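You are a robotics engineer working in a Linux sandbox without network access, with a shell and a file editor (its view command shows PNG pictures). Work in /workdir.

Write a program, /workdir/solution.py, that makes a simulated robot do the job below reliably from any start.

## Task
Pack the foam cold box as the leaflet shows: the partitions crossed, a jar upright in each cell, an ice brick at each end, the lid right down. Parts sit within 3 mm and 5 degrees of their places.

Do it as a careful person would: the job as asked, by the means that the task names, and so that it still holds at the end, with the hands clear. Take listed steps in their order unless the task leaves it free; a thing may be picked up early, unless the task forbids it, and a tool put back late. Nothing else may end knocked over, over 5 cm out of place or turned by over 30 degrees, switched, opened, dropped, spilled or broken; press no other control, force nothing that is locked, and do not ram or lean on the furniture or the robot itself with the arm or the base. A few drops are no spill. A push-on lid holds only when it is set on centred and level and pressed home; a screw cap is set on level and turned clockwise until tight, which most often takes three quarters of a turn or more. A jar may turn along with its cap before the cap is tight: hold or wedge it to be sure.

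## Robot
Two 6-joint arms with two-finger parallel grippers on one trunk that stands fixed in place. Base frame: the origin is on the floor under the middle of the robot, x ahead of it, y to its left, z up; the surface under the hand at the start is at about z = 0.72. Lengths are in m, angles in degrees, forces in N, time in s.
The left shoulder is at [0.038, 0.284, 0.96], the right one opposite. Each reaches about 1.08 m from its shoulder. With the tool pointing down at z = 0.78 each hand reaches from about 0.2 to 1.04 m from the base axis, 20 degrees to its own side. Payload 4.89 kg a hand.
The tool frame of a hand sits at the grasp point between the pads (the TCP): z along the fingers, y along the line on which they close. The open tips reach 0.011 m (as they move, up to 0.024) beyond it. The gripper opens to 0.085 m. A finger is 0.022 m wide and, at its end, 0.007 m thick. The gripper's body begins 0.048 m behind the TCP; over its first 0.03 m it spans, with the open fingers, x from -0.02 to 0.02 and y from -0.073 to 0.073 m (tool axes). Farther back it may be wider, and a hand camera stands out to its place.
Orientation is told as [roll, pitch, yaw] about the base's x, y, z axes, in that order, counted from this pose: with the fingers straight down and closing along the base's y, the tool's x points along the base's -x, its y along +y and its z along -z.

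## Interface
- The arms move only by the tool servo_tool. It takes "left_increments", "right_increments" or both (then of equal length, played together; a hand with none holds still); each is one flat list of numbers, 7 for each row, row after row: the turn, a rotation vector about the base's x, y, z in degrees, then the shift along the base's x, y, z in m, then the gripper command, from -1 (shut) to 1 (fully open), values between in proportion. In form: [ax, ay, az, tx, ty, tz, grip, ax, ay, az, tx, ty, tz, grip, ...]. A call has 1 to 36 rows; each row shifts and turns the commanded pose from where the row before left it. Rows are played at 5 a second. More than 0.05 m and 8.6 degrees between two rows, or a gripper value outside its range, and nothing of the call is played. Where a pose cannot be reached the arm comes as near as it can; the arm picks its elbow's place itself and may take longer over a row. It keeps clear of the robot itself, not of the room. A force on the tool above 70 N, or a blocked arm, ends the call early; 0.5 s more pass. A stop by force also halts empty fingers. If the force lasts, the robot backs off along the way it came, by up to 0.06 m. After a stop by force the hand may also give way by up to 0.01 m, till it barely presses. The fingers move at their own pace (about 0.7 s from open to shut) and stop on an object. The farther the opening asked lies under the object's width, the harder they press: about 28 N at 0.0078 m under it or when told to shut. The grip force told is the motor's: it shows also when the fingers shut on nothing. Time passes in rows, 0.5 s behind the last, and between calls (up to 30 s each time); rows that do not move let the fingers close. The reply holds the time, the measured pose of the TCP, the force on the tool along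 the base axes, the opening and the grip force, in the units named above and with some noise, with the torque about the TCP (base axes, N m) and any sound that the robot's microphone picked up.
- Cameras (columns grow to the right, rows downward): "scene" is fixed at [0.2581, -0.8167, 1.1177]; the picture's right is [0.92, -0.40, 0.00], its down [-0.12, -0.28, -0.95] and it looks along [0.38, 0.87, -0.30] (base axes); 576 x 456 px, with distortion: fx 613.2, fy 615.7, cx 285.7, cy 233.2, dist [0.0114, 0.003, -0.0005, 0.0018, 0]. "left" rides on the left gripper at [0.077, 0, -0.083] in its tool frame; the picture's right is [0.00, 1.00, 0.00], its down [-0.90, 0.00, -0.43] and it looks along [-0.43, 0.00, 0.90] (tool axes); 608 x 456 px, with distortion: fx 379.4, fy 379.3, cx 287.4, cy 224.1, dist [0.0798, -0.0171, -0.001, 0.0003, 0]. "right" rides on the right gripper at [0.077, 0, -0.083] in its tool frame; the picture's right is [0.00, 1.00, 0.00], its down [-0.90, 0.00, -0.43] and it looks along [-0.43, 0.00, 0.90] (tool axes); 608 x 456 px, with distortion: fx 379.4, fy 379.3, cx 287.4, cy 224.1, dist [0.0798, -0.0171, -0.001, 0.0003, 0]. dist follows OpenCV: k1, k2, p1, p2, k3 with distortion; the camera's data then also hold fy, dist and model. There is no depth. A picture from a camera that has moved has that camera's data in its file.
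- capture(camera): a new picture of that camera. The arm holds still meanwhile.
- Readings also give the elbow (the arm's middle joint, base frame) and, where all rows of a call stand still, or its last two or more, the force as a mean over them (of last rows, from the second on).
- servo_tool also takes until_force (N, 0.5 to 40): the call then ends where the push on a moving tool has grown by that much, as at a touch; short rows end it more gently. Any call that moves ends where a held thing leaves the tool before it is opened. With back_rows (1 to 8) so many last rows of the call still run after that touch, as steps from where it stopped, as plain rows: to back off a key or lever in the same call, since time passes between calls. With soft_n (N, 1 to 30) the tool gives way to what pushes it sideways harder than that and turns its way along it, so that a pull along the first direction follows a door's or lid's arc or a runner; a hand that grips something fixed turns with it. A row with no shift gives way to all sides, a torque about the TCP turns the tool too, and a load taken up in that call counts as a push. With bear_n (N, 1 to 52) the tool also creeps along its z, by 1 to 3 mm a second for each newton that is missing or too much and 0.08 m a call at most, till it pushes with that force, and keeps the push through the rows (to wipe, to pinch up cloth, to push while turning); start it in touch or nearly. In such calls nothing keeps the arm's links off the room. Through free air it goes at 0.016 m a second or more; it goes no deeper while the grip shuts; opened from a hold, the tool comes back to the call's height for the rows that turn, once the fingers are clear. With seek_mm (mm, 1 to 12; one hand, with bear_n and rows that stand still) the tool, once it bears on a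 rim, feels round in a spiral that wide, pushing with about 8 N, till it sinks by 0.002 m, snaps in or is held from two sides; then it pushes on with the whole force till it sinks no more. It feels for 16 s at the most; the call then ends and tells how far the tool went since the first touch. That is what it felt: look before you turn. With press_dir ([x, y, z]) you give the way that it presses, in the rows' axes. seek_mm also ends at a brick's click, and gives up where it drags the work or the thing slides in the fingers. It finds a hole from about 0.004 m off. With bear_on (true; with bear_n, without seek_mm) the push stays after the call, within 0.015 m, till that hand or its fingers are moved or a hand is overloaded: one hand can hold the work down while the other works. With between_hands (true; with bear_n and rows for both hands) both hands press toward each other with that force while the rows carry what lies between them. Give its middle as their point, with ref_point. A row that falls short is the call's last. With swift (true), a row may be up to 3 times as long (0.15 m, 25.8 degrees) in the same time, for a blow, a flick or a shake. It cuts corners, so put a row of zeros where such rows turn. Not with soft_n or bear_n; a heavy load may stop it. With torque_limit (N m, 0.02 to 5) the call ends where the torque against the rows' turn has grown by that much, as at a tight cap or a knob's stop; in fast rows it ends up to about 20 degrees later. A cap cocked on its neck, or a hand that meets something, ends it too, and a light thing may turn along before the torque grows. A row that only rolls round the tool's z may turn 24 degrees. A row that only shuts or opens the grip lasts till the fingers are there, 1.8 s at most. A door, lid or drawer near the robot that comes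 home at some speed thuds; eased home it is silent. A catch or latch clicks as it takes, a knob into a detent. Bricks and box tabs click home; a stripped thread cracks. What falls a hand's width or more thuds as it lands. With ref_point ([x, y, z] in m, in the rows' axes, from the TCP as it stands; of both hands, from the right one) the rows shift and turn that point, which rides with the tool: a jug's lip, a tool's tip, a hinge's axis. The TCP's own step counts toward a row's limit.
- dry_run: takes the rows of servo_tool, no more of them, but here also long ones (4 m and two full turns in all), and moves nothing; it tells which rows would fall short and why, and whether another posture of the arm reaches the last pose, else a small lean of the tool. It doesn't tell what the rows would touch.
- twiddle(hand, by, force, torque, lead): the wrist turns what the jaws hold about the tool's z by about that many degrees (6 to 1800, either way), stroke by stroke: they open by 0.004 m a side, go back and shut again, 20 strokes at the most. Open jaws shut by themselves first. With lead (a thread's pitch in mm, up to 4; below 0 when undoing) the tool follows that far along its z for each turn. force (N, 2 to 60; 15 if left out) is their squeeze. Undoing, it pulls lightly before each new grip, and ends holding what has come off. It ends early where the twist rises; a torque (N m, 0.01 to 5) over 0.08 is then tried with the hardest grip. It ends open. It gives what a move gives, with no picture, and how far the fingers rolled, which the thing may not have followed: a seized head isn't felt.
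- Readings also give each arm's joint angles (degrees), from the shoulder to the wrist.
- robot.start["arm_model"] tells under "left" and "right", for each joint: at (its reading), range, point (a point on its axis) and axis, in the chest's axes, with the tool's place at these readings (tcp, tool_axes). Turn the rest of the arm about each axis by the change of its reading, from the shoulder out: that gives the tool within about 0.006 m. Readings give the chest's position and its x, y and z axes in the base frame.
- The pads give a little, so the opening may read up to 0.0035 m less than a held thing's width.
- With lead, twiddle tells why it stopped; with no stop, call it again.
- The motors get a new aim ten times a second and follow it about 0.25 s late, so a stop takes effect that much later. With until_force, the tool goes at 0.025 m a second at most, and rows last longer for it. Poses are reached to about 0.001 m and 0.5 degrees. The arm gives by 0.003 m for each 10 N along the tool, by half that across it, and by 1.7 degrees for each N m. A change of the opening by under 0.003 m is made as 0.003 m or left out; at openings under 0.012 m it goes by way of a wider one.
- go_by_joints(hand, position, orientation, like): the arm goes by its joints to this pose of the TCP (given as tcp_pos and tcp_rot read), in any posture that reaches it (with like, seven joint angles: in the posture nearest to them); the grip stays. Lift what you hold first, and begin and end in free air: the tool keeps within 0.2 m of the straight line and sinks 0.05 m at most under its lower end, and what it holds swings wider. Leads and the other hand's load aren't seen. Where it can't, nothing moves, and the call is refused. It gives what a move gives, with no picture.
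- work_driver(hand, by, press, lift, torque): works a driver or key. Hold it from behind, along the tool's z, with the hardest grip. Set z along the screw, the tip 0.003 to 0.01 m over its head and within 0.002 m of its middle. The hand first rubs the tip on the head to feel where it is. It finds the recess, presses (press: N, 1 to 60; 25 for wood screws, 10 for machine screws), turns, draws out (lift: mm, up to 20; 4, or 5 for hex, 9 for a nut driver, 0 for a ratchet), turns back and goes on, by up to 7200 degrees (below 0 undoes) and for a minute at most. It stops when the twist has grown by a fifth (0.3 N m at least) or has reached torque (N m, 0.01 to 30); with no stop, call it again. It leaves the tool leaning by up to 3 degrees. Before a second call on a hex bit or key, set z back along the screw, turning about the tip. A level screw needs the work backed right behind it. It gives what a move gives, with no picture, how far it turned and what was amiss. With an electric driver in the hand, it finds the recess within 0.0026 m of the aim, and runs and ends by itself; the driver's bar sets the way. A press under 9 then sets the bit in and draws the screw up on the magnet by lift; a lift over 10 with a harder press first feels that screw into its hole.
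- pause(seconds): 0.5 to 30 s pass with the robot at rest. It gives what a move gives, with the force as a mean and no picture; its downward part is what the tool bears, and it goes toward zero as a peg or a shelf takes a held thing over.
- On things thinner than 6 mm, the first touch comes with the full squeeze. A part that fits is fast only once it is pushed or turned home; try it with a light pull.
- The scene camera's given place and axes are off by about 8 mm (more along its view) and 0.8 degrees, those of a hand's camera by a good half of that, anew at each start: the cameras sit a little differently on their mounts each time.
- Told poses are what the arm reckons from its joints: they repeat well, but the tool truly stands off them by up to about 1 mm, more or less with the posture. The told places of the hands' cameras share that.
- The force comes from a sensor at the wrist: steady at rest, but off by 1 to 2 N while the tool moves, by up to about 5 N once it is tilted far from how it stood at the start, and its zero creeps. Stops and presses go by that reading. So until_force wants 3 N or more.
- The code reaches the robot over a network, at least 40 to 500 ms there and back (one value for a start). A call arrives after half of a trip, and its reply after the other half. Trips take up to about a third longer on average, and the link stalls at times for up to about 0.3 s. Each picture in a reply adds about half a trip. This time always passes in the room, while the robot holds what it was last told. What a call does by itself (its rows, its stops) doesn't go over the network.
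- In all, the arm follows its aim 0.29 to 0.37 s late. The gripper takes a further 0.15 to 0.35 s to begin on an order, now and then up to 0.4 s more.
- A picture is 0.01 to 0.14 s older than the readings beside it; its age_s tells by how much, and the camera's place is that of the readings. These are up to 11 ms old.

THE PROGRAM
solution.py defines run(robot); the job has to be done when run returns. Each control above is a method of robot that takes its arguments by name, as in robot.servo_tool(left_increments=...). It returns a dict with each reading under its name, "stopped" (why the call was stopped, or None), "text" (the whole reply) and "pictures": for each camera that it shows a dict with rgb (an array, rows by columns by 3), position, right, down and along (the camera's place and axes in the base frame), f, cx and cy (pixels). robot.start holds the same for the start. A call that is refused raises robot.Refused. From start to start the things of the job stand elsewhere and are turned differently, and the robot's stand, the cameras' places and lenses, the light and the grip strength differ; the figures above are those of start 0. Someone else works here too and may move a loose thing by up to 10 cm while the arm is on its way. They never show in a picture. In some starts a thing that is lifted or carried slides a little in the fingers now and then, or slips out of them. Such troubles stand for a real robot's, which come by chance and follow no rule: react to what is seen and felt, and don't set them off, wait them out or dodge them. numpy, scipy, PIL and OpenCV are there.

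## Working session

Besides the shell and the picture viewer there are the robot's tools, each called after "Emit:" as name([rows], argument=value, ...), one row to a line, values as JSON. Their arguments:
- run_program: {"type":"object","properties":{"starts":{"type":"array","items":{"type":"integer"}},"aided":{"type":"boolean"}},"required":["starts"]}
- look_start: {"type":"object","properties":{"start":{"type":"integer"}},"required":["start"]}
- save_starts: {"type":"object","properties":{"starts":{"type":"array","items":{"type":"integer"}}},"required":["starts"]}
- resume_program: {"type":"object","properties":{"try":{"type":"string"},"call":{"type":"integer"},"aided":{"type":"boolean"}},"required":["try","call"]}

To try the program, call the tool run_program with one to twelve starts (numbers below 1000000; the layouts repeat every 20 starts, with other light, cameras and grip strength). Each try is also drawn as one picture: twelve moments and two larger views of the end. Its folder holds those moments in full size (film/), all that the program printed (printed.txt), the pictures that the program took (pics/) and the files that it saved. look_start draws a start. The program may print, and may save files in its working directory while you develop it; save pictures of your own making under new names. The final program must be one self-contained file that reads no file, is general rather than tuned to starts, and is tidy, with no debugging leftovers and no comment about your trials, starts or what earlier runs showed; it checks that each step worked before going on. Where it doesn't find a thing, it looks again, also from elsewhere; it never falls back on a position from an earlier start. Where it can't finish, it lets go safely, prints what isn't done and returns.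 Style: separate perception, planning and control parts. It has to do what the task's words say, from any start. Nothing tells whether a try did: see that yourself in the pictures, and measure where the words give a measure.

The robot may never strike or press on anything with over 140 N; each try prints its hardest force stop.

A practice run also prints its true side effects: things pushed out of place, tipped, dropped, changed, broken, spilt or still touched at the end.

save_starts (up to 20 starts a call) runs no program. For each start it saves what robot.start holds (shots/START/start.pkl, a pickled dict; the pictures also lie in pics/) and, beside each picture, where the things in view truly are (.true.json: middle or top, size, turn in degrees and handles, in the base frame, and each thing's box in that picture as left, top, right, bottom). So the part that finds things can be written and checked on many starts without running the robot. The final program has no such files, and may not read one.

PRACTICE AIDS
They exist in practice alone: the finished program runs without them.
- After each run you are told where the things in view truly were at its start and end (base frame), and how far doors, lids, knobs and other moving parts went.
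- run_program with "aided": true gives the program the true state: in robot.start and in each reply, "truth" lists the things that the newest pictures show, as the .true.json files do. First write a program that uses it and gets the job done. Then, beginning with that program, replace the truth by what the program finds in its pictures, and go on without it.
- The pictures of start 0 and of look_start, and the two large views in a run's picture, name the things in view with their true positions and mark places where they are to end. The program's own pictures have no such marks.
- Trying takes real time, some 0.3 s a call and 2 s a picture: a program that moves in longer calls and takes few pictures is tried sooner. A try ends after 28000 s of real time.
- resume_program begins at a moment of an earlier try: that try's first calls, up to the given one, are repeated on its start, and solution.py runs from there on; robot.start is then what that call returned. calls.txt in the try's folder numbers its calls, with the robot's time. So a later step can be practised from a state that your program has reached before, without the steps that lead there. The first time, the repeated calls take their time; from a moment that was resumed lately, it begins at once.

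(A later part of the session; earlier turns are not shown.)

```bash
cd /workdir && cat src/c_vision.py
```

```text
class View:
    """A hand camera's picture, with the parts of it that are hidden."""

    def __init__(self, picture, mount=np.eye(4)):
        u, _, vt = np.linalg.svd(np.array([picture["right"], picture["down"], picture["along"]], float).T)
        self.told = frame(picture["position"], u @ vt)
        self.pose = self.told @ mount
        self.focal = np.array([picture["f"], picture.get("fy", picture["f"])])
        self.centre = np.array([picture["cx"], picture["cy"]])
        self.distortion = picture.get("dist", np.zeros(5))
        self.rgb = cv2.GaussianBlur(np.asarray(picture["rgb"], np.float32), (0, 0), 0.7)
        self.clear = np.zeros(self.rgb.shape[:2], np.float32)
        self.clear[3:-3, 3:-3] = 1
        self.channels = {}

    def flat(self, points, camera=None):
        """Points as an ideal camera of focal length 1 sees them."""
        camera = self.pose if camera is None else camera
        local = (points - camera[:3, 3]) @ camera[:3, :3]
        return local[..., :2] / np.maximum(local[..., 2:], 0.005)

    def project(self, points, camera=None):
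        x, y = np.moveaxis(self.flat(points, camera), -1, 0)
        k1, k2, p1, p2, k3 = self.distortion
        r2 = np.minimum(x * x + y * y, 1.5)
        radial = 1 + r2 * (k1 + r2 * (k2 + r2 * k3))
        bent = [x * radial + 2 * p1 * x * y + p2 * (r2 + 2 * x * x),
                y * radial + 2 * p2 * x * y + p1 * (r2 + 2 * y * y)]
        return np.stack(bent, -1) * self.focal + self.centre

    def hide(self, points, margin=6):
        hull = cv2.convexHull(np.clip(self.project(points), -5000, 5000).astype(np.int32))
        cv2.fillConvexPoly(self.clear, hull, 0)
        cv2.polylines(self.clear, [hull], True, 0, 2 * margin)

    def hide_fingers(self, tool, opening):
        tip, inner = tip_length(opening), opening / 2
        finger = [(0.011, inner, tip), (0.011, inner + 0.008, tip), (0.014, inner + 0.016, tip - 0.016),
                  (0.016, inner + 0.02, tip - 0.04), (-0.011, inner, tip), (-0.02, inner, -0.048)]
        linkage = [(0.02, inner, tip - 0.04), (0.02, inner + 0.03, tip - 0.04), (0.02, 0.075, -0.048),
                   (-0.02, 0.075, -0.048), (-0.02, inner - 0.012, -0.048)]
        for part, side in itertools.product((finger, linkage), (-1, 1)):
            self.hide(apply(tool, np.array(part) * (1, side, 1)))

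    def channel(self, name):
        if name not in self.channels:
            total = self.rgb.sum(axis=2) + 20
            self.channels[name] = np.log(total) if name == "light" else self.rgb @ np.float32(HUES[name]) / total
        return self.channels[name]

    def paints(self):
        """How much each pixel looks like each paint, from -1 to 1; near 0 where it is too dark to tell."""
        levels = np.log(self.rgb + 6)
        colour = levels[..., ::2] - levels[..., 1:2]
        brightness = self.rgb.sum(axis=2)
        neutral = (np.abs(colour).max(axis=2) < 0.35) & (brightness >= np.median(brightness))
        colour -= np.median(colour[neutral], axis=0) if neutral.any() else 0
        likeness = []
        for first, last, width in COLOURS.values():
            span, offset = np.subtract(last, first), colour - first
            offset = offset - np.clip(offset @ span / (span @ span), 0, 1)[..., None] * span
            likeness.append(2 / (1 + ((offset ** 2).sum(axis=2) / width ** 2) ** 3) - 1)
        plain = np.minimum(-np.max(likeness, axis=0), 0.1)
        return np.float32([plain, *likeness] * np.clip(brightness / 50 - 0.3, 0, 1))

    def without_parts(self):
        """The same view with everything hidden that has the colours of the jars and bricks."""
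        vivid = cv2.morphologyEx(np.uint8(self.paints[0] < -0.3), cv2.MORPH_OPEN, np.ones((5, 5)))
        view = copy.copy(self)
        view.clear = self.clear * (cv2.dilate(cv2.morphologyEx(vivid, cv2.MORPH_CLOSE, np.ones((25, 25))), np.ones((5, 5))) == 0)
        return view


def sample(image, pixels):
    """Interpolates an image at pixel positions of any shape; zero outside it."""
    grid = np.float32(np.clip(pixels, -100, 5000)).reshape(len(pixels), -1, 2)
    return cv2.remap(image, grid[..., 0], grid[..., 1], cv2.INTER_LINEAR).reshape(pixels.shape[:-1])


def outline(piece, pose, view, spacing):
    """Points of the piece's silhouette, about `spacing` pixels apart, and its direction at them."""
    flat = view.flat(apply(pose, piece.points)) * view.focal
    ring = cv2.convexHull(np.float32(flat), returnPoints=False)[:, 0]
    ring = np.append(ring, ring[0])
    run = np.append(0, np.cumsum(np.linalg.norm(np.diff(flat[ring], axis=0), axis=1)))
    count = int(np.clip(run[-1] / spacing, 16, 400))
    stations = (np.arange(count) + 0.5) * run[-1] / count
    side = np.searchsorted(run, stations) - 1
    corners = piece.points[ring]
    along = corners[side + 1] - corners[side]
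    points = corners[side] + along * ((stations - run[side]) / np.diff(run)[side])[:, None]
    return points, along / np.linalg.norm(along, axis=1, keepdims=True)


def outward(start, end):
    """Unit normals of an outline's steps from `start` to `end`."""
    step = end - start
    return step[:, ::-1] * (1, -1) / np.maximum(np.linalg.norm(step, axis=1, keepdims=True), 1e-12)


@dataclass
class Edges:
    """Visible outline points of a shape and the edges found beside them."""
    points: np.ndarray
    normals: np.ndarray
    pixels: np.ndarray
    found: np.ndarray
    visible: float

    def misfit(self, view, pose, camera=None):
        return ((view.project(apply(pose, self.points), camera) - self.pixels) * self.normals).sum(axis=1)


def find_edges(shape, pose, view, reach, floor=-np.inf):
    """Looks `reach` pixels to both sides of the outline above the height `floor`."""
    offsets = np.arange(-reach - 1, reach + 1.1, 0.5)
    columns, total = [], 0
    for piece in shape.pieces:
        points, along = outline(piece, pose, view, spacing=5)
        placed = apply(pose, points)
        pixels = view.project(placed)
        normals = outward(pixels, view.project(apply(pose, points + 1e-4 * along)))
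        total += np.sum(placed[:, 2] > floor)
        keep = (placed[:, 2] > floor) & (sample(view.clear, pixels[:, None])[:, 0] > 0.99)
        if not keep.any():
            continue
        points, pixels, normals = points[keep], pixels[keep], normals[keep]
        across = pixels[:, None] + offsets[:, None] * normals[:, None]
        strip = across[:, :, None] + np.arange(-2, 3)[:, None] * (normals[:, ::-1] * (1, -1))[:, None, None]
        profile = sample(view.channel(piece.channel), strip).mean(axis=2)
        slope = piece.sign * (profile[:, :-2] - profile[:, 2:]) / EDGE_SLOPE[piece.channel]
        before, middle, after = slope[:, :-2], slope[:, 1:-1], slope[:, 2:]
        peak = (middle > 1) & (middle >= before) & (middle > after) & (sample(view.clear, across)[:, 2:-2] > 0.5)
        merit = peak * np.sqrt(np.abs(middle)) * np.exp(-(offsets[2:-2] / reach) ** 2)
        best = np.arange(len(points)), merit.argmax(axis=1)
        bend = np.minimum(before[best] - 2 * middle[best] + after[best], -1e-6)
        offset = offsets[2:-2][best[1]] + 0.25 * np.clip((before[best] - after[best]) / bend, -1, 1)
        columns.append((points, normals, pixels + offset[:, None] * normals, merit[best] > 0))
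    if not columns:
        return Edges(np.zeros((0, 3)), np.zeros((0, 2)), np.zeros((0, 2)), np.zeros(0, bool), 0.0)
    points, normals, pixels, found = (np.concatenate(column) for column in zip(*columns))
    return Edges(points, normals, pixels, found, len(points) / total)


@dataclass
class Fit:
    pose: np.ndarray
    visible: float      # the share of the outline that is in view
    support: float      # the share of that which lies on edges
    weakest: float      # the same, for the ends or the sides alone, whichever is less
    edges: Edges = field(repr=False)


LEVEL = np.array([0.01, 0.01, 0.0002, 0.02, 0.02, 5.0])
FREE = np.array([0.01, 0.01, 0.005, 1.5, 1.5, 5.0])


def refine(shape, pose, view, leeway=LEVEL, reaches=(8, 5, 3, 2.5, 2.5), floor=-np.inf, more_views=()):
    """Draws a pose onto the picture's edges; `leeway` is how far it may be off along and about its axes."""
    pivot = upright(z=shape.top)
    leeway = np.array(leeway) * ((1, 1, 1, 1, 1, 1e-3) if shape.round else 1)

    def moved(step):
        return pose @ pivot @ nudge(step * leeway) @ upright(z=-shape.top)

    step = np.zeros(6)
    for reach in reaches:
        seen = [(find_edges(shape, moved(step), each, reach, floor), each) for each in (view, *more_views)]
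        misfit, *others = (np.concatenate([edges.misfit(each, trial) for edges, each in seen])
                           for trial in map(moved, [step, *(step + 0.01 * np.eye(6))]))
        slopes = (others - misfit).T / 0.01
        found, change = np.concatenate([edges.found for edges, _ in seen]), np.zeros(6)
        for scale in np.geomspace(reach, reach / 4, 5):
            weights = 0.3 * found / (1 + ((misfit + slopes @ change) / scale) ** 2) ** 2
            weighted = slopes.T * weights
            change = np.linalg.solve(weighted @ slopes + np.eye(6), -weighted @ misfit - step)
        step += change
    return judge(shape, moved(step), view, floor)


def judge(shape, pose, view, floor=-np.inf):
    edges = find_edges(shape, pose, view, 2.5, floor)
    misfit = edges.misfit(view, pose)
    edges.found &= np.abs(misfit) < 1.6
    glare = sample(view.channel("light"), edges.pixels[:, None])[:, 0] > np.log(755) if len(misfit) else False
    weights = np.where(glare & ~edges.found, 0.33, 1.0)
    support = edges.found.sum() / max(weights.sum(), 1)
    say = np.array([edges.misfit(view, pose @ upright(*shift)) - misfit for shift in np.eye(2) * 1e-4]) ** 2
    say *= weights / (say.sum(axis=0) + 1e-12)
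    weakest = np.min((say @ edges.found + 3 * support) / (say.sum(axis=1) + 3))
    return Fit(pose, edges.visible, support, weakest, edges)


class Plan:
    """A view redrawn as seen from straight above, true to scale at one height."""
    CELL = 0.002

    def __init__(self, view, height, centre, half):
        self.view, self.height = view, height
        self.size = 2 * int(half / self.CELL) + 1
        self.corner = np.asarray(centre[:2]) - self.size // 2 * self.CELL
        rows, columns = np.mgrid[:self.size, :self.size] * self.CELL
        self.pixels = view.project(np.stack([columns + self.corner[0], rows + self.corner[1],
                                             np.full_like(rows, height)], -1))
        self.clear = cv2.erode(np.float32(sample(view.clear, self.pixels) > 0.99), np.ones((5, 5)))
        self.fields = {}

    def cells(self, points):
        eye = self.view.pose[:3, 3]
        on_plane = eye + (points - eye) * ((self.height - eye[2]) / (points[:, 2:] - eye[2]))
        return (on_plane[:, :2] - self.corner) / self.CELL

    def directions(self, name):
        """Which way the channel grows at each cell: a unit vector at an edge, shorter elsewhere."""
        if name not in self.fields:
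            image = sample(cv2.GaussianBlur(self.view.channel(name), (0, 0), 1.0), self.pixels)
            growth = np.stack([cv2.Sobel(image, -1, 1, 0), cv2.Sobel(image, -1, 0, 1)], -1) / 8
            length = np.sqrt((growth ** 2).sum(axis=2) + (1.5 * EDGE_SLOPE[name]) ** 2)
            self.fields[name] = cv2.GaussianBlur(growth * (self.clear / length)[..., None], (0, 0), 0.7)
        return self.fields[name]

    def likeness(self, shape, pose, span, floor):
        """How well the shape's outline agrees with the edges, for shifts of up to `span` cells."""
        total, count = np.zeros((2 * span + 1, 2 * span + 1), np.float32), 1
        for piece in shape.pieces:
            points, along = outline(piece, pose, self.view, spacing=9)
            placed = apply(pose, points)
            above = placed[:, 2] > floor
            cells = self.cells(placed[above])
            normals = outward(cells, self.cells(apply(pose, points + 1e-4 * along)[above]))
            directions = self.directions(piece.channel)
            windows = np.lib.stride_tricks.sliding_window_view(directions, total.shape, axis=(0, 1))
            first = np.clip(np.round(cells).astype(int) - span, 0, len(windows) - 1)
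            total += piece.sign * np.tensordot(np.float32(normals), windows[first[:, 1], first[:, 0]], 2)
            count += len(cells)
        return total / count


def detect(shape, view, centre, radius, yaws=None, rest=None, leeway=LEVEL, floor=-np.inf, most=8):
    """Fits of the shape standing within `radius` of `centre`, the likeliest first."""
    rest = shape.rest if rest is None else rest
    extent = np.linalg.norm(shape.points[:, :2], axis=1).max()
    if shape.round:
        yaws = [0.0]
    elif yaws is None:
        yaws = np.arange(0, 180, np.degrees(0.006 / extent))
    span = int(min(radius, 0.04) / Plan.CELL)
    plan = Plan(view, rest + shape.top, centre, radius + extent + 0.1)
    tiles = int(np.ceil(radius / 0.08 - 0.5))
    guesses = []
    for shift in itertools.product(np.arange(-tiles, tiles + 1) * 0.08, repeat=2):
        x, y = np.add(centre[:2], shift)
        if np.any(np.abs(view.flat(np.array([x, y, plan.height]))) > (0.9, 0.7)):
            continue
        scores = np.array([plan.likeness(shape, upright(x, y, rest, yaw), span, floor) for yaw in yaws])
        best = scores.max(axis=0)
        for row, column in np.argwhere((best > 0.2) & (best == cv2.dilate(best, np.ones((7, 7))))):
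            guesses.append((best[row, column], upright(x + (column - span) * Plan.CELL, y + (row - span) * Plan.CELL,
                                                       rest, yaws[scores[:, row, column].argmax()])))
    fits = []
    for _, guess in sorted(guesses, key=lambda guess: -guess[0]):
        if len(fits) < most and all(apart(guess, fit.pose) > 0.012 for fit in fits):
            fits.append(refine(shape, guess, view, leeway, (5, 3, 2.5, 2.5), floor))
    return sorted(fits, key=lambda fit: -fit.support * np.sqrt(fit.visible))


def convincing(shape, fit, view):
    if fit.support < shape.sure or fit.weakest < 0.75 * shape.sure or fit.visible < 0.2:
        return False
    if shape.rival is None:
        return True
    yaws = yaw_of(fit.pose) + np.array([-2, 0, 2])
    return not any(rival.support > max(shape.rival.sure, fit.support - 0.04)
                   for rival in detect(shape.rival, view, fit.pose[:3, 3], 0.024, yaws, most=2))


def spot(shape, view, guess, leeway=LEVEL, rises=(0.0,), wanted=lambda pose: True, wide=True):
    """The thing at or near a guessed pose, or else the nearest one in the picture; None if there is none."""
    def search(radius, yaws, most):
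        fits = [fit for rise in rises
                for fit in detect(shape, view, guess[:3, 3], radius, yaws, guess[2, 3] + rise, leeway, most=most)]
        if yaws is not None:
            fits.append(refine(shape, guess, view, leeway, (5, 3, 2.5, 2.5)))
        return [fit for fit in fits if wanted(fit.pose) and convincing(shape, fit, view)]

    fits = search(0.024, yaw_of(guess) + np.arange(-6, 7, 1.5), 2)
    if not fits and wide:
        fits = search(0.16, None, 6)
    if not fits:
        return None
    nearest = min(fits, key=lambda fit: apart(fit.pose, guess))
    best = max((fit for fit in fits if apart(fit.pose, nearest.pose) < 0.03), key=lambda fit: fit.support)
    if abs(wrap(yaw_of(best.pose) - yaw_of(guess), period=360)) > 90:
        best.pose = best.pose @ upright(yaw=180)
    return best


def lettered(pose, view):
    """Whether the two lines of blue print show on a lid at this pose."""
    x = np.linspace(-0.06, 0.06, 80)[:, None]
    y = np.add.outer(np.add.outer((-0.047, 0.047), (-0.014, 0, 0.014)), np.linspace(-0.004, 0.004, 5))
    points = np.stack(np.broadcast_arrays(x, y[:, :, None], LID.top), -1)
    pixels = view.project(apply(pose, points))
    blue, light = (sample(view.channel(name), pixels).reshape(2, 3, 4, -1).mean(axis=3) for name in ("blue", "light"))
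    return np.mean((blue[:, 1] - blue[:, ::2].max(axis=1) > 0.01) & (light.max(axis=1) - light[:, 1] < 0.5)) > 0.7


def find_lid(views, centre, radius):
    """The lid's pose, whether it lies level or leans on something; None if it doesn't show."""
    leeway = (0.02, 0.02, 0.02, 12, 12, 8)
    for view in views:
        rough = [fit.pose for rise in (0, 0.05) for fit in detect(LID, view, centre, radius, rest=LID.rest + rise, most=4)]
        fits = [refine(LID, tipped(LID, pose, *lean), view, leeway, (20, 12, 8, 5, 3, 2.5, 2.5))
                for pose in rough for lean in ((0, 0), (0, 15), (0, -15), (20, 0), (-20, 0))]
        fits = [fit for fit in fits if fit.support > 0.62 and lettered(fit.pose, view)]
        if fits:
            others = [other for other in views if other is not view]
            pose = max(fits, key=lambda fit: fit.support).pose
            pose = refine(LID, pose, view, leeway, (12, 8, 5, 3, 2.5, 2.5), more_views=others).pose
            return levelled(pose) if tilt_of(pose) < 1 else pose
    return None


def fit_held(shape, view, pose):
    """A part in the fingers, which may have slid down and swung since it was at `pose`."""
    leeway, best = (0.002, 0.001, 0.004, 0.3, 1.5, 0.5), None
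    for swing in (0, -6, 6, -12, 12):
        for slide in np.arange(0, 0.017, 0.004):
            fit = refine(shape, upright(z=-slide) @ tipped(shape, pose, 0, swing), view, leeway)
            best = fit if best is None or fit.support > best.support + 0.05 * bool(swing) else best
        if best.support > 0.8:
            break
    return best


def clings(shape, view, pose, gap):
    """Whether a part let go at `pose` has gone aside with one of the fingers, which opened by the vector `gap`."""
    leeway = (0.001, 0.0007, 0.001, 0.3, 0.3, 0.3)
    stayed, *aside = (refine(shape, frame(side * gap) @ pose, view, leeway, (4, 2.5, 2.5)) for side in (0, -1, 1))
    return max(fit.support for fit in aside) > max(stayed.support, 0.6)


def fit_packed(shape, view, pose):
    """A part standing in the box at about `pose`, by what shows of its top; None if it isn't there."""
    floor = pose[2, 3] + shape.top - (0.016 if shape.round else 0.006)
    leeway = (0.003, 0.003, 0.0002, 0.02, 0.02, 2.0)
    fits = detect(shape, view, pose[:3, 3], 0.012, [yaw_of(pose)], pose[2, 3], leeway, floor, most=1)
    best = max(fits + [refine(shape, pose, view, leeway, (5, 3, 2.5, 2.5), floor)], key=lambda fit: fit.support)
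    return best if best.support > 0.5 else None


def calibrate(views, fits):
    """The camera's true place on its mount and the box's pose, from views of the box; also the misfit in pixels."""
    leeway = np.array([0.004, 0.004, 0.007, 0.5, 0.5, 0.5])
    corners = BOX.pieces[0].points
    seen = [view.project(apply(fit.pose, corners)) for view, fit in zip(views, fits)]
    first = upright(*fits[0].pose[:2, 3], TABLE, yaw_of(fits[0].pose))

    def unpack(values):
        return nudge(values[:6] * leeway), first @ upright(values[6] / 100, values[7] / 100, 0, values[8])

    def misfits(values):
        mount, box = unpack(values)
        return np.concatenate([(view.project(apply(box, corners), view.told @ mount) - pixels).ravel()
                               for view, pixels in zip(views, seen)])

    values = least_squares(lambda values: np.append(misfits(values), values[:6]), np.zeros(9), loss="soft_l1").x
    return (*unpack(values), np.sqrt(np.mean(misfits(values) ** 2)))


# ============================================================================
# Perception of a part that has fallen and may lie any way up: by its colours.
# ============================================================================

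def cloud(scene, spacing):
    """Surface points of a list of (shape, pose), and their paints."""
    return (np.vstack([apply(pose, shape.skin(spacing)[0]) for shape, pose in scene]),
            np.concatenate([shape.skin(spacing)[2] for shape, _ in scene]))


class Traces:
    """The colours in a view that the known scene does not account for, and how far off that scene is."""

    def __init__(self, shape, view, scene):
        self.view, self.eye = view, view.pose[:3, 3]
        points, paints = cloud(scene, 0.002)
        ranges = np.linalg.norm(points - self.eye, axis=1)
        nearest = np.full(view.clear.shape, 1e5, np.float32)
        np.minimum.at(nearest, self.pixels(points), np.round(ranges * 1000) * 8 + paints)
        nearest = cv2.erode(nearest, np.ones((5, 5)))
        self.range = np.where(view.clear > 0.5, nearest // 8 / 1000, 0)
        likeness = view.paints * view.clear
        for paint in range(1, len(PAINTS)):
            expected = cv2.dilate(np.uint8(nearest % 8 == paint), np.ones((7, 7))) > 0
            likeness[paint, expected] = np.minimum(likeness[paint, expected], 0)
        self.likeness = np.array([cv2.GaussianBlur(image, (0, 0), 2.0) for image in likeness])
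        own = [paint for paint in set(shape.skin(0.008)[2]) if paint]
        self.coloured = np.float32(self.likeness[own].max(axis=0) > 0.3)

    def pixels(self, points):
        """Rows and columns; what is out of the picture falls on its hidden border."""
        pixels = np.clip(self.view.project(points) + 0.5, 0, np.array(self.view.clear.shape[::-1]) - 1).astype(int)
        return pixels[..., 1], pixels[..., 0]

    def haze(self, points):
        """How much of the shape's colours shows round each point."""
        return cv2.blur(self.coloured, (41, 41))[self.pixels(points)]

    def spill(self, points, normals):
        """How much of the shape's colours shows just outside the outline of a skin."""
        sight = self.eye - points
        rim = np.abs((sight * normals).sum(axis=-1)) < 0.3 * np.linalg.norm(sight, axis=-1)
        return (rim * self.coloured[self.pixels(points + 0.008 * normals)]).sum(axis=-1) / (rim.sum(axis=-1) + 1)

    def compare(self, points, normals, paints):
        """The picture area that each point of a skin stands for, and how well its paint is matched."""
        sight = self.eye - points
        ranges = np.linalg.norm(sight, axis=-1)
        pixels = self.pixels(points)
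        facing = np.maximum((sight * normals).sum(axis=-1), 0) / ranges * (ranges < self.range[pixels] + 0.005)
        return facing / ranges ** 2, np.maximum(self.likeness[(paints, *pixels)], -np.minimum(4 * facing ** 2, 1))


def fit_fallen(shape, views, scene, around, half_x, half_y, loose):
    """The pose of a part that is not in the known scene, in a rectangle round a pose; None if none shows.

    One that is `loose`, out of the box, has to show all of its colours.
    """
    traces = [Traces(shape, view, scene) for view in views]
    random = np.random.default_rng(0)

    def voxels(points):
        cells = (points - on_table(around)[:3, 3] + (0.36, 0.36, 0.003)) / 0.003
        return tuple(np.moveaxis(np.clip(cells, 0, (239, 239, 79)).astype(int), -1, 0))

    taken = np.zeros((240, 240, 80), bool)
    taken[..., 0] = taken[voxels(cloud(scene, 0.002)[0])] = True
    ground = cv2.dilate(np.float32((taken * np.arange(80)).max(axis=2)), np.ones((5, 5)))

    def compare(places, turns, spacing):
        """As in Traces, with how far each pose is in doubt: smaller than what shows, inside something or in the air."""
        points, normals, paints = shape.skin(spacing)
        points, normals = (points - shape.middle) @ turns.mT + places[..., None, :], normals @ turns.mT
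        area, match = np.moveaxis([trace.compare(points, normals, paints) for trace in traces], 1, 0)
        spill = np.mean([trace.spill(points, normals) for trace in traces], axis=0)
        cells = voxels(points - 0.004 * normals)
        hovering = np.maximum((cells[2] - ground[cells[:2]]).min(axis=-1) - 5, 0) / 6
        return area, match, paints, 1.5 * spill + 4 * taken[cells].mean(axis=-1) + hovering ** 2

    def merit(places, turns, spacing):
        area, match, _, doubt = compare(places, turns, spacing)
        gain = (area * match).sum(axis=(0, -1))
        return gain - doubt * np.abs(gain)

    def moved(places, turns, steps):
        twists = Rotation.from_rotvec(0.35 * steps[..., 3:].reshape(-1, 3)).as_matrix()
        return places + 0.01 * steps[..., :3], turns @ twists.reshape(*steps.shape[:-1], 3, 3)

    places = apply(on_table(around), random.uniform((-half_x, -half_y, 0.013), (half_x, half_y, 0.125), (40000, 3)))
    pull = np.mean([trace.haze(places) for trace in traces], axis=0)
    if pull.max() < 0.15:
        return None
    places = random.choice(places, 2000, p=pull ** 3 / np.sum(pull ** 3))
    turns = Rotation.random(len(places), random).as_matrix()
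    merits = merit(places, turns, 0.008)
    for size, keep in zip(np.geomspace(1, 0.15, 20), np.geomspace(80, 8, 20).astype(int)):
        best = np.argsort(-merits)[:keep]
        steps = random.normal(size=(keep, 24, 6)) * size
        steps[:, :2] = 0
        places, turns = moved(places[best, None], turns[best, None], steps)
        turns[:, 1] = turns[:, 1] @ DOWN
        merits = merit(places, turns, 0.008)
        best = np.arange(keep), merits.argmax(axis=1)
        places, turns, merits = places[best], turns[best], merits[best]
    place, turn = places[merits.argmax()], turns[merits.argmax()]
    step, spread = np.zeros(6), 0.1 * np.eye(6)
    for _ in range(16):
        steps = random.multivariate_normal(step, spread, 100)
        best = steps[np.argsort(-merit(*moved(place, turn, steps), 0.003))[:16]]
        step, spread = best.mean(axis=0), (best - step).T @ (best - step) / len(best)
    place, turn = moved(place, turn, step)
    area, match, paints, doubt = compare(place, turn, 0.004)
    matched = np.array([(area * match)[:, paints == paint].sum(axis=1) for paint in set(paints) if paint])
    share = matched.sum(axis=0) / (area[:, paints > 0].sum(axis=1) + 1e-9) * (1 - doubt)
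    pose = frame(place - turn @ shape.middle, turn)
    _note(shape, np.median(matched.sum(axis=0)), np.median(share), pose)
    if np.median(matched.sum(axis=0)) < 120 or np.median(share) < 0.25 or (loose and matched.sum(axis=1).min() < 0):
        return None
    return pose


def sharpen(shape, pose, views):
    """Draws a fallen part's pose onto the edges in several views, and tells a brick's top by its white cap."""
    def worth(pose):
        return sum(judge(outlined, pose, view).edges.found.sum() for view in views)

    def capped(pose):
        cap = apply(pose, disc(0.004, shape.top + 0.001))
        sights = [relative(pose, view.pose)[:3, 3] - (0, 0, shape.top) for view in views]
        blues = [sample(view.paints[PAINTS.index("blue")], view.project(cap)[:, None]).mean() for view in views]
        return -sum(max(sight[2] / np.linalg.norm(sight), 0) * blue for sight, blue in zip(sights, blues))

    outlined = FALLEN_JAR if shape is JAR else replace(shape, pieces=shape.pieces[:1])
    leeway = (0.003, 0.003, 0.003, 5, 5, 5)
    pose = max([pose] + [refine(outlined, pose, views[0], leeway, (reach, 6, 4, 2.5, 2.5), more_views=views[1:]).pose
                         for reach in (6, 14)], key=worth)
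    return pose if shape.round else max(pose, pose @ frame((0, 0, shape.top), DOWN), key=capped)


def _note(*a):
    pass
```

```bash
cd /workdir && cat src/d_plan.py; cat devwrap.py; cat summ.py showlog.py
```

```text
# ============================================================================
# Planning: where the parts go, how they are held and from where they are seen.
# ============================================================================

FLOOR = 0.014       # the box's floor above its foot
LID_SEAT = 0.062    # the lid's foot above the box's when it is right down
CARRY = TABLE + 0.104   # a carried part's foot clears everything on the table at this height
TRAVEL = TABLE + 0.16   # and so does an empty hand with its TCP at this one


@dataclass
class Handling:
    height: float           # of the TCP above the part's foot
    approach: float         # opening on the way down
    widths: tuple           # least and greatest opening read while it is held
    release: float          # opening to let go
    distance: float         # from which it is measured
    look_turn: float = 0.0  # the hand's yaw for that, from the part's
    along: float = 0.0      # of the TCP from the part's middle
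    squeezes: tuple = (0, 0)    # openings asked for holding it, tried in turn
    tolerance: float = 0.003    # how far from its place it may be seen to stand


# The long partition is held off its middle, so that the fingers pass the short one.
# The lid is held lightly, as a firm grip squashes it out of shape.
HANDLING = {
    SHORT_CARD: Handling(0.049, 0.016, (0.001, 0.005), release=0.018, distance=0.22, look_turn=90),
    LONG_CARD: Handling(0.049, 0.016, (0.001, 0.005), release=0.018, distance=0.22, look_turn=90, along=-0.02),
    JAR: Handling(0.075, 0.066, (0.044, 0.049), release=0.056, distance=0.2, tolerance=0.002),
    BRICK: Handling(0.069, 0.046, (0.024, 0.028), release=0.036, distance=0.22, tolerance=0.0023),
    LID: Handling(0.069, 0.04, (0.016, 0.026), release=0.04, distance=0.32, look_turn=90, squeezes=(0.02, 0.018)),
}
PARTITIONS = (SHORT_CARD, LONG_CARD)


@dataclass(eq=False)
class Place:
    shape: Shape
    pose: np.ndarray    # in the box's frame


CONTENTS = [Place(SHORT_CARD, upright(0, 0, FLOOR, -90)), Place(LONG_CARD, upright(0, 0, FLOOR)),
            *[Place(JAR, upright(x, y, FLOOR, -90)) for y in (-0.0308, 0.0308) for x in (0.0348, -0.0348)],
            *[Place(BRICK, upright(x, 0, FLOOR, -90)) for x in (0.0905, -0.0905)]]
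LID_PLACE = Place(LID, upright(z=LID_SEAT))

# Spots that together show one half of the table, for y on that side.
SWEEP = [(0.64, 0.3), (0.8, 0.3), (0.7, 0.02), (0.48, 0.3), (0.52, 0.02), (0.7, 0.54), (0.86, 0.06)]
# Distance, yaw and lean of views of the box.
OVERHEAD_VIEW = (0.29, 0, 0)
CALIBRATION_VIEWS = [(0.31, 70, 0), (0.31, -70, 0), (0.24, 0, 0), (0.26, -20, 20)]
INSPECTION_VIEWS = [(0.26, 35, 20), (0.26, -35, 20)]
FALLEN_VIEWS = [(0.27, 65, 12), (0.27, 0, -44), (0.27, -65, 12)]


def pointing(position, yaw=0.0, lean=0.0):
    """A tool pose with the fingers down, leaning away from the camera's side by `lean`."""
    return frame(position, Rotation.from_euler("yz", [-lean, yaw], degrees=True).as_matrix() @ DOWN)


def viewpoint(target, distance, yaw=0.0, lean=0.0):
    """The tool pose that shows `target` in the part of the picture that the fingers leave free."""
    sight = CAMERA_PLACE + distance * np.array([-np.sin(np.radians(18)), 0, np.cos(np.radians(18))])
    tool = pointing((0, 0, 0), yaw, lean)
    tool[:3, 3] = target - tool[:3, :3] @ sight
    return tool


def box_viewpoint(box, distance, yaw, lean):
    return viewpoint(top_of(BOX, box), distance, wrap(yaw_of(box) - 90) + yaw, lean)


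def at_height(pose, z):
    return upright(z=z - pose[2, 3]) @ pose


def facing(pose, yaw):
    """The pose itself or its half turn, whichever has its yaw nearer to `yaw`."""
    return pose if abs(wrap(yaw_of(pose) - yaw, period=360)) <= 90 else pose @ upright(yaw=180)


def tool_on_part(shape, lean):
    handling = HANDLING[shape]
    return pointing((handling.along, 0, handling.height), 0, lean)


def inside(box, pose, margin=0.0):
    return bool(np.all(np.abs(relative(box, pose)[:2, 3]) - margin < (0.125, 0.08)))


def misplacement(shape, pose, target):
    """How far the worst point of a part is from where it belongs, seen from above."""
    if shape.round:
        return apart(pose, target)
    ends = np.outer((-1, 1), (shape.points[:, 0].max(), 0, 0))
    return np.linalg.norm((apply(facing(pose, yaw_of(target)), ends) - apply(target, ends))[:, :2], axis=1).max()


def consensus(shape, poses):
    """The mean of those sightings of a part that another one bears out; None if there are none."""
    agreed = [pose for pose in poses if sum(misplacement(shape, pose, other) < 0.003 for other in poses) > 1]
    if not agreed:
        return None
    return upright(*np.mean([pose[:3, 3] for pose in agreed], axis=0),
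                   np.mean([wrap(yaw_of(pose), yaw_of(agreed[0])) for pose in agreed]))


# ============================================================================
# Planning for a fallen part: how to take it, turn it and stand it up again.
# ============================================================================

MOST_SLANT = 36     # a part can be stood up by a tool that leans so much from its axis


@functools.cache
def gripper(width, opening):
    """The room that the hand takes up while it shuts from `opening` to `width`, in the tool's frame."""
    tip, inner, outer = tip_length(width), width / 2, opening / 2
    solids = [Solid(0.02, max(outer + 0.031, 0.062), -0.08, -0.048), Solid(0.045, 0, -0.2, -0.078),
              Solid(0.035, 0.025, -0.115, -0.062, x=0.068)]
    for half_x, thickness, back in ((0.011, 0.0075, 0), (0.011, 0.0135, 0.007), (0.02, 0.032, 0.039)):
        solids += [Solid(half_x, (outer + thickness - inner) / 2, -0.05, tip - back, y=side * (outer + thickness + inner) / 2)
                   for side in (-1, 1)]
    return Shape("gripper", [], solids, top=0, rest=0, sure=0)


def clearance(shape, pose, points):
    return distance_to(shape.solids, apply(np.linalg.inv(pose), points)).min()


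@dataclass(eq=False)
class Grip:
    tool: np.ndarray    # in the part's frame
    width: float
    opening: float
    flaw: float         # grows as the hold is shallower, tighter to enter and farther off the part's middle

    def slant(self):
        return 180 - tilt_of(self.tool)

    @property
    def room(self):
        return gripper(self.width, self.opening)


@functools.cache
def grips_on(shape):
    """The ways to hold a jar or a brick, from all sides."""
    if shape.round:
        pinches = [((0, 0, z), upright(yaw=yaw), 0.047 if z > 0.055 else 0.05)
                   for z in (0.007, 0.016, 0.028, 0.045, 0.063) for yaw in range(0, 360, 15)]
    else:
        pinches = [((x, 0, z), upright(yaw=yaw), 0.026)
                   for x in (-0.049, -0.036, -0.018, 0, 0.018, 0.036, 0.049)
                   for z in (0.007, 0.02, 0.033, 0.046, 0.059) for yaw in (0, 180)]
        pinches += [((x, 0, 0.033), nudge((0, 0, 0, roll, 0, 0)), 0.066)
                    for x in (-0.049, -0.036, -0.023, 0.023, 0.036, 0.049) for roll in (-90, 90)]
    grips = []
    for (point, axes, width), angle, depth in itertools.product(pinches, range(0, 360, 15), (0.012, 0.005)):
        tool = frame(point) @ axes @ nudge((0, 0, 0, 0, angle, 0)) @ upright(z=depth - tip_length(width))
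        if apply(np.linalg.inv(tool), shape.points)[:, 2].min() > -0.04:
            flaw = np.linalg.norm(np.subtract(point, shape.middle)) / 0.05 + (depth < 0.01)
            grips += [Grip(tool, width, width + 0.018, flaw), Grip(tool, width, width + 0.009, flaw + 0.8)]
    return grips


def unhindered(shape, pose, obstacles, tried):
    """A standing part's pose, turned if it is round, so that the usual grip passes its neighbours; None if it can't."""
    room = gripper(HANDLING[shape].widths[0], HANDLING[shape].approach)
    for yaw in (0, 90, 45, -45) if shape.round else (0,):
        tool = pose @ upright(yaw=yaw) @ tool_on_part(shape, 0)
        if clearance(room, tool, obstacles) > 0.002 and all(alike(tool, other) < 0.5 for other in tried):
            return pose @ upright(yaw=yaw)
    return None


def pickups(shape, pose, obstacles, tried, margin):
    """Grips that get at a part lying at `pose`, the best first; those like the `tried` tool poses come late."""
    def cost(grip):
        tool = pose @ grip.tool
        likeness = sum(alike(tool, other) for other in tried)
        handovers = np.digitize(grip.slant, (MOST_SLANT, 125))
        return grip.flaw + ((180 - tilt_of(tool)) / 18) ** 2 + (twist_of(tool) / 180) ** 2 + 2 * handovers + 3 * likeness

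    obstacles = obstacles[np.linalg.norm(obstacles - pose[:3, 3], axis=1) < 0.22]
    obstacles = np.vstack([obstacles, (0, 0, 0)])
    for grip in sorted((grip for grip in grips_on(shape) if tilt_of(pose @ grip.tool) > 138), key=cost):
        tool = pose @ grip.tool
        if (abs(twist_of(tool)) < 176 and apply(tool, grip.room.skin(0.004)[0])[:, 2].min() > TABLE + 0.007
                and clearance(grip.room, tool, obstacles) > margin):
            yield grip


def way_out(shape, pose, obstacles):
    """The level direction that leads a part away from what it lies against; None if it lies free."""
    local = apply(np.linalg.inv(pose), obstacles)
    near = local[distance_to(shape.solids, local) < 0.02]
    if not len(near):
        return None
    slope = [np.mean(distance_to(shape.solids, near - 0.001 * axis) - distance_to(shape.solids, near + 0.001 * axis))
             for axis in pose[:2, :3]]
    return np.append(slope, 0) / (np.linalg.norm(slope) + 1e-12)


@functools.cache
def handovers(shape, held, outward):
    """Grips that the hands take in turn till one can stand the part up, each with the part's turn for passing it.

    The two tools then lean toward each other, each from its own side. None if there is no such way.
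    """
    if held.slant < MOST_SLANT:
        return []
    giver = apply(held.tool, held.room.skin(0.005)[0])
    grips = [grip for grip in grips_on(shape) if grip.slant < held.slant - 25 and not MOST_SLANT < grip.slant < 70
             and -0.55 < grip.tool[:3, 2] @ held.tool[:3, 2] < 0.3]
    options = []
    for grip in sorted(grips, key=lambda grip: grip.flaw + grip.slant / 12)[:300]:
        half = np.arccos(grip.tool[:3, 2] @ held.tool[:3, 2]) / 2
        wanted = [(0, side * outward * np.sin(half), -np.cos(half)) for side in (-1, 1)]
        turn = frame(rotation=Rotation.align_vectors(wanted, [held.tool[:3, 2], grip.tool[:3, 2]])[0].as_matrix())
        twists = np.abs([twist_of(turn @ held.tool), twist_of(turn @ grip.tool)])
        room = min(clearance(grip.room, grip.tool, giver), 0.014) if twists.max() < 125 else 0
        if room > 0.005:
            options.append((grip.flaw + grip.slant / 12 + twists[1] / 180 - room / 0.005, grip, turn))
    for _, grip, turn in sorted(options, key=lambda option: option[0])[:6]:
        rest = handovers(shape, grip, -outward)
        if rest is not None:
            return [(grip, turn @ frame(-shape.middle)), *rest]
    return None


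def resting_places(shape, grip, spots, obstacles):
    """Poses in which to set a part down on these spots, the best first: upright if the grip allows, else as it hangs."""
    def option(spot, turn):
        pose = upright(*spot[:2, 3]) @ turn @ frame(-shape.middle)
        pose = upright(z=spot[2, 3] - foot_of(shape, pose)) @ pose
        room = min(clearance(shape, pose, obstacles), clearance(grip.room, pose @ grip.tool, obstacles), 0.02)
        return (twist_of(pose @ grip.tool) / 120) ** 2 - room / 0.003 if room > 0.003 else np.inf, pose

    options = []
    for rank, spot in enumerate(spots):
        if grip.slant < MOST_SLANT:
            turns = [upright(yaw=yaw_of(spot) + yaw) for yaw in range(0, 360, 30 if shape.round else 180)]
        else:
            turns = [frame(rotation=pointing((0, 0, 0), yaw)[:3, :3] @ grip.tool[:3, :3].T) for yaw in (-90, 90)]
        cost, pose = min((option(spot, turn) for turn in turns), key=lambda option: option[0])
        options.append((cost + rank / 8, pose))
    return [pose for cost, pose in sorted(options, key=lambda option: option[0]) if cost < np.inf]


# ---- development logging only
import pickle, traceback, time as _time
_LOG, _SHOTS, _EV = [], [], []
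_NAMES = {'foam cold box': BOX, 'foam lid': LID, 'short partition': SHORT_CARD, 'long partition': LONG_CARD, 'crab roe jar': JAR, 'blue ice brick': BRICK}
_T = [None]
_stack = lambda: '/'.join(f.name for f in traceback.extract_stack()[:-2] if f.filename == traceback.extract_stack()[-1].filename and f.name not in ('run', 'step', '_w', '_play', '_look', '<genexpr>', '<listcomp>', 'travel'))
def _err(shape, pose):
    best = None
    for t in _T[0] or []:
        if _NAMES.get(t['name']) is shape:
            c = t['centre']; T = upright(c[0], c[1], c[2] - t['size'][2] / 2, t['yaw'] + (90 if shape is BRICK else 0))
            d = relative(T, pose) if not shape.round else relative(upright(*T[:3, 3]), pose)
            e = [round(float(x), 1) for x in (*d[:3, 3] * 1000, 0 if shape.round else wrap(yaw_of(d)))]
            if best is None or np.hypot(*e[:2]) < np.hypot(*best[:2]): best = e
    return best
def _ev(*a): _EV.append((len(_LOG), len(_SHOTS) - 1, ' '.join(str(x) for x in a)))
def _fit(shape, f): return 'None' if f is None else 'v%.2f s%.2f w%.2f err %s' % (f.visible, f.support, f.weakest, _err(shape, f.pose))
def _wrap(name, fn):
    real = globals()[name]
    def _w(*a, **k):
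        r = real(*a, **k); fn(r, *a, **k); return r
    globals()[name] = _w
_wrap('spot', lambda r, shape, *a, **k: _ev('spot', _stack(), shape.name, _fit(shape, r)))
def _lid(r, views, *a):
    T = [t for t in _T[0] or [] if t['name'] == 'foam lid']
    _ev('lid', _stack(), len(views), r is not None and (apply(r, (0, 0, .03)).round(3), round(tilt_of(r), 1), T and (((apply(r, (0, 0, .03)) - T[0]['centre']) * 1000).round(1), round(wrap(yaw_of(r) - T[0]['yaw']), 1))), T and T[0]['tilt'])
_wrap('find_lid', _lid)
_wrap('fit_held', lambda r, shape, *a, **k: _ev('held', shape.name, _fit(shape, r), 'tilt %.1f' % tilt_of(r.pose)))
_wrap('fit_packed', lambda r, shape, view, pose: r and _ev('packed', shape.name, _fit(shape, r)))
_wrap('calibrate', lambda r, v, f: _ev('calib', len(v), (r[0][:3, 3] * 1000).round(1), _err(BOX, r[1]), 'rms %.2f' % r[2]))
_wrap('clings', lambda r, *a: _ev('clings', r))
_wrap('consensus', lambda r, shape, poses: poses and _ev('consensus', shape.name, len(poses), [tuple((p[:2, 3] * 1000).round(1).tolist()) for p in poses], r is not None))
def _refine(r, shape, *a, **k):
    caller = traceback.extract_stack()[-3].name
    if hasattr(Packer, caller): _ev('refine', caller, shape.name, _fit(shape, r))
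_wrap('refine', _refine)
def _note(shape, matched, share, pose):
    c = apply(pose, shape.middle); T = [t for t in _T[0] or [] if _NAMES.get(t['name']) is shape]
    t = min(T, key=lambda t: np.linalg.norm(c - t['centre'])) if T else None
    _ev('fallen', _stack(), shape.name, 'm%.0f s%.2f' % (matched, share), c.round(3), 'tilt %.0f' % tilt_of(pose), t and ('err', ((c - t['centre']) * 1000).round(0), t['tilt']))
_cp = Packer.choose_pickup
def _w(s, shape, pose):
    h, g = _cp(s, shape, pose)
    if h is None: _ev('pickup none'); return h, g
    t = pose @ g.tool
    _ev('pickup', h.side, 'lean %.0f twist %.0f slant %.0f' % (180 - tilt_of(t), twist_of(t), g.slant), g.width, round(g.opening, 3), apply(g.tool, (0, 0, tip_length(g.width))).round(3)); return h, g
Packer.choose_pickup = _w
_ho = Packer.hand_over
def _w(s, giver, g, turn):
    _ev('handover', giver.side, 'slant %.0f twists %.0f %.0f' % (g.slant, twist_of(turn @ np.linalg.inv(giver.load.pose)), twist_of(turn @ g.tool)), g.width, round(g.opening, 3), apply(g.tool, (0, 0, tip_length(g.width))).round(3))
    return _ho(s, giver, g, turn)
Packer.hand_over = _w
_DROPS = 0
_LIDS = 0
_print = print
def print(*a): _ev('PRINT', *a); _print(*a)
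_press = Hand.press
def _w(s, tool, force):
    r = _press(s, tool, force); _ev('press', force, round(r, 4)); return r
Hand.press = _w
class _Robot:
    def __init__(s, r): s.r = r; s.start = r.start; s.Refused = r.Refused; s.hands = {}; _T[0] = r.start.get('truth'); s.n = 0; s.loads = []; s.rows = 0
    def sabotage(s, k):
        if not hasattr(s, 'rng'):
            s.rng = np.random.default_rng(int(s.start['pictures']['left']['rgb'].sum())); s.drops = {int(i): s.rng.uniform(3.5, 15) for i in s.rng.choice(8, _DROPS, replace=False)}
        side = 'left' if 'left_increments' in k else 'right'; h = s.hands[side]; tag = _stack()
        if not h.load or h.load.shape in PARTITIONS or 'stand_up' in tag or not tag.startswith(('take/rise', 'insert/move', 'close_box/move')): return
        if not any(l is h.load for l in s.loads):
            s.loads.append(h.load); s.rows = 0
            if h.load.shape is LID:
                s.drops = {}
                if sum(l.shape is LID for l in s.loads) <= _LIDS: s.drops[len(s.loads) - 1] = (s.rng.integers(2) + (h.pose[0, 3] > 9), s.rng.uniform(.15, .85))
        if h.load.shape is LID:
            s.rows += 1; inc = np.reshape(k[side + '_increments'], (-1, 7)); at = s.drops.get(len(s.loads) - 1)
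            if at and (inc[:, 4].sum() < -.15 or (at[0] == 0 and s.rng.random() < .5 and len(inc) > 4)):
                j = int(at[1] * len(inc)); inc = np.vstack([inc, np.tile([0, 0, 0, 0, 0, 0, inc[0, 6]], (3, 1))]); inc[j:j + 3, 6] = 2 * (h.width + 0.006) / .085 - 1
                k[side + '_increments'] = inc[:36].ravel().tolist(); del s.drops[len(s.loads) - 1]; _ev('PRINT Setback-dropper', 'lid', j, len(inc))
            return
        at = s.drops.get(len(s.loads) - 1); inc = np.reshape(k[side + '_increments'], (-1, 7))
        if at is not None and s.rows + len(inc) > at:
            j = max(int(at - s.rows), 0); inc = np.vstack([inc, np.tile([0, 0, 0, 0, 0, 0, -1.], (3, 1))]); inc[j:j + 3, 6] = 2 * (h.width + 0.004) / .085 - 1
            k[side + '_increments'] = inc[:36].ravel().tolist(); del s.drops[len(s.loads) - 1]; _ev('PRINT Setback-dropper', h.load.shape.name, tag, j, len(inc))
        s.rows += len(inc)
    def servo_tool(s, **k):
        if _DROPS or _LIDS: s.sabotage(k)
        o = s.r.servo_tool(**k); _T[0] = o.get('truth'); s.n += 1
        side = 'left' if 'left_increments' in k else 'right'; inc = np.reshape(k[side + '_increments'], (-1, 7))
        _LOG.append(dict(side=side, tag=_stack(), n=s.n, w=(inc[0, 6] + 1) / 2 * .085, kw={a: b for a, b in k.items() if 'incr' not in a}, o=o)); return o
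    def dry_run(s, **k):
        o = s.r.dry_run(**k); s.n += 1
        if 'fall short' in o['text']: _ev('dry', o['text'][:150])
        return o
    def capture(s, camera):
        o = s.r.capture(camera=camera); _T[0] = o.get('truth'); s.n += 1
        p = dict(o['pictures'][camera]); p.pop('rgb'); h = s.hands[camera]
        _SHOTS.append(dict(name=_stack(), side=camera, pic=p, truth=_T[0], tcp=h.pose, w=h.width, mount=h.mount, call=len(_LOG), n=s.n, box=s.packer.box,
                           load=h.load and (h.load.shape.name, h.load.pose))); return o
def run(robot):
    r = _Robot(robot); r.packer = p = Packer(r); r.hands = {h.side: h for h in p.hands}
    try: p.run()
    except Exception: _ev('CRASH', traceback.format_exc()); raise
    finally: pickle.dump(dict(log=_LOG, shots=_SHOTS, ev=_EV), open('meta.pkl', 'wb'))
import pickle,sys,glob,re,numpy as np
NOM={'short partition':[(0,0)],'long partition':[(0,0)],'crab roe jar':[(a*34.8,b*30.8) for a in(-1,1) for b in(-1,1)],'blue ice brick':[(90.5,0),(-90.5,0)]}
def final(m):
    for s in m['shots'][::-1]:
        T=s['truth'] or []; b=[t for t in T if t['name']=='foam cold box']
        if b and 'inspect' in s['name']: break
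    else: return ''
    b=b[0]; a=np.radians(b['yaw']); out=[]
    for t in T:
        if t['name'] in NOM:
            d=(np.array(t['centre'])-b['centre'])*1000; u,v=d[0]*np.cos(a)+d[1]*np.sin(a),-d[0]*np.sin(a)+d[1]*np.cos(a)
            if abs(u)<130 and abs(v)<85:
                e=min(np.hypot(u-x,v-y) for x,y in NOM[t['name']]); z=d[2]-{'s':4,'l':4,'c':15,'b':14}[t['name'][0]]
                out.append('%s%.1f'%(t['name'][0],e)+('/z%.0f'%z if abs(z)>.5 else '')+('/t%d'%t['tilt'] if t['tilt']>1 else ''))
    return ' '.join(out)
for r in sorted(glob.glob('runs/%s_*'%sys.argv[1])):
    m=pickle.load(open(r+'/meta.pkl','rb'))
    ev=[t for _,_,t in m['ev']]
    print(r[5:],final(m),'| reseats',sum(l['tag'].startswith('reseat/shut_on/set') for l in m['log']),'clings',sum(t=='clings True' for t in ev),[t[6:] for t in ev if t.startswith('press')])
    if len(sys.argv)>2:
        for c,k,t in m['ev']:
            if t.startswith(('PRINT Set','CRASH')): print('    ',c,k,t[6:])
import pickle,sys,re,numpy as np
def show(run,a=0,b=9999,pat='',calls=True):
    m=pickle.load(open(run+'/meta.pkl','rb')); prev={}; ev=m.get('ev',[])
    def out(s):
        if re.search(pat,s): print(s)
    for i,l in enumerate(m['log']+[None]):
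        if a<=i<b:
            for c,k,t in ev:
                if c==i: out('   [%d] %s'%(k,t))
        if l is None: break
        o=l['o']; s=l['side']
        cur={(t['name'][:9],tuple(t['centre']),t.get('yaw'),t.get('tilt')) for t in o.get('truth',[]) if t['name'].split()[-1] in('box','partition','jar','brick','lid')}
        ch=[c for c in cur if c not in prev]
        for c in cur: prev[c]=1
        if a<=i<b and calls:
            out(' '.join(str(x) for x in (i,s[0],l['tag'][-34:],o[s+'_tcp_pos'],'Fz',o[s+'_ft_force'][2],'w',o[s+'_gripper_width'],o[s+'_gripper_force'],(o['stopped'] or '')[28:58],ch if i else '')))
if __name__=='__main__': show(sys.argv[1],int(sys.argv[2]),int(sys.argv[3]),*sys.argv[4:5])
```

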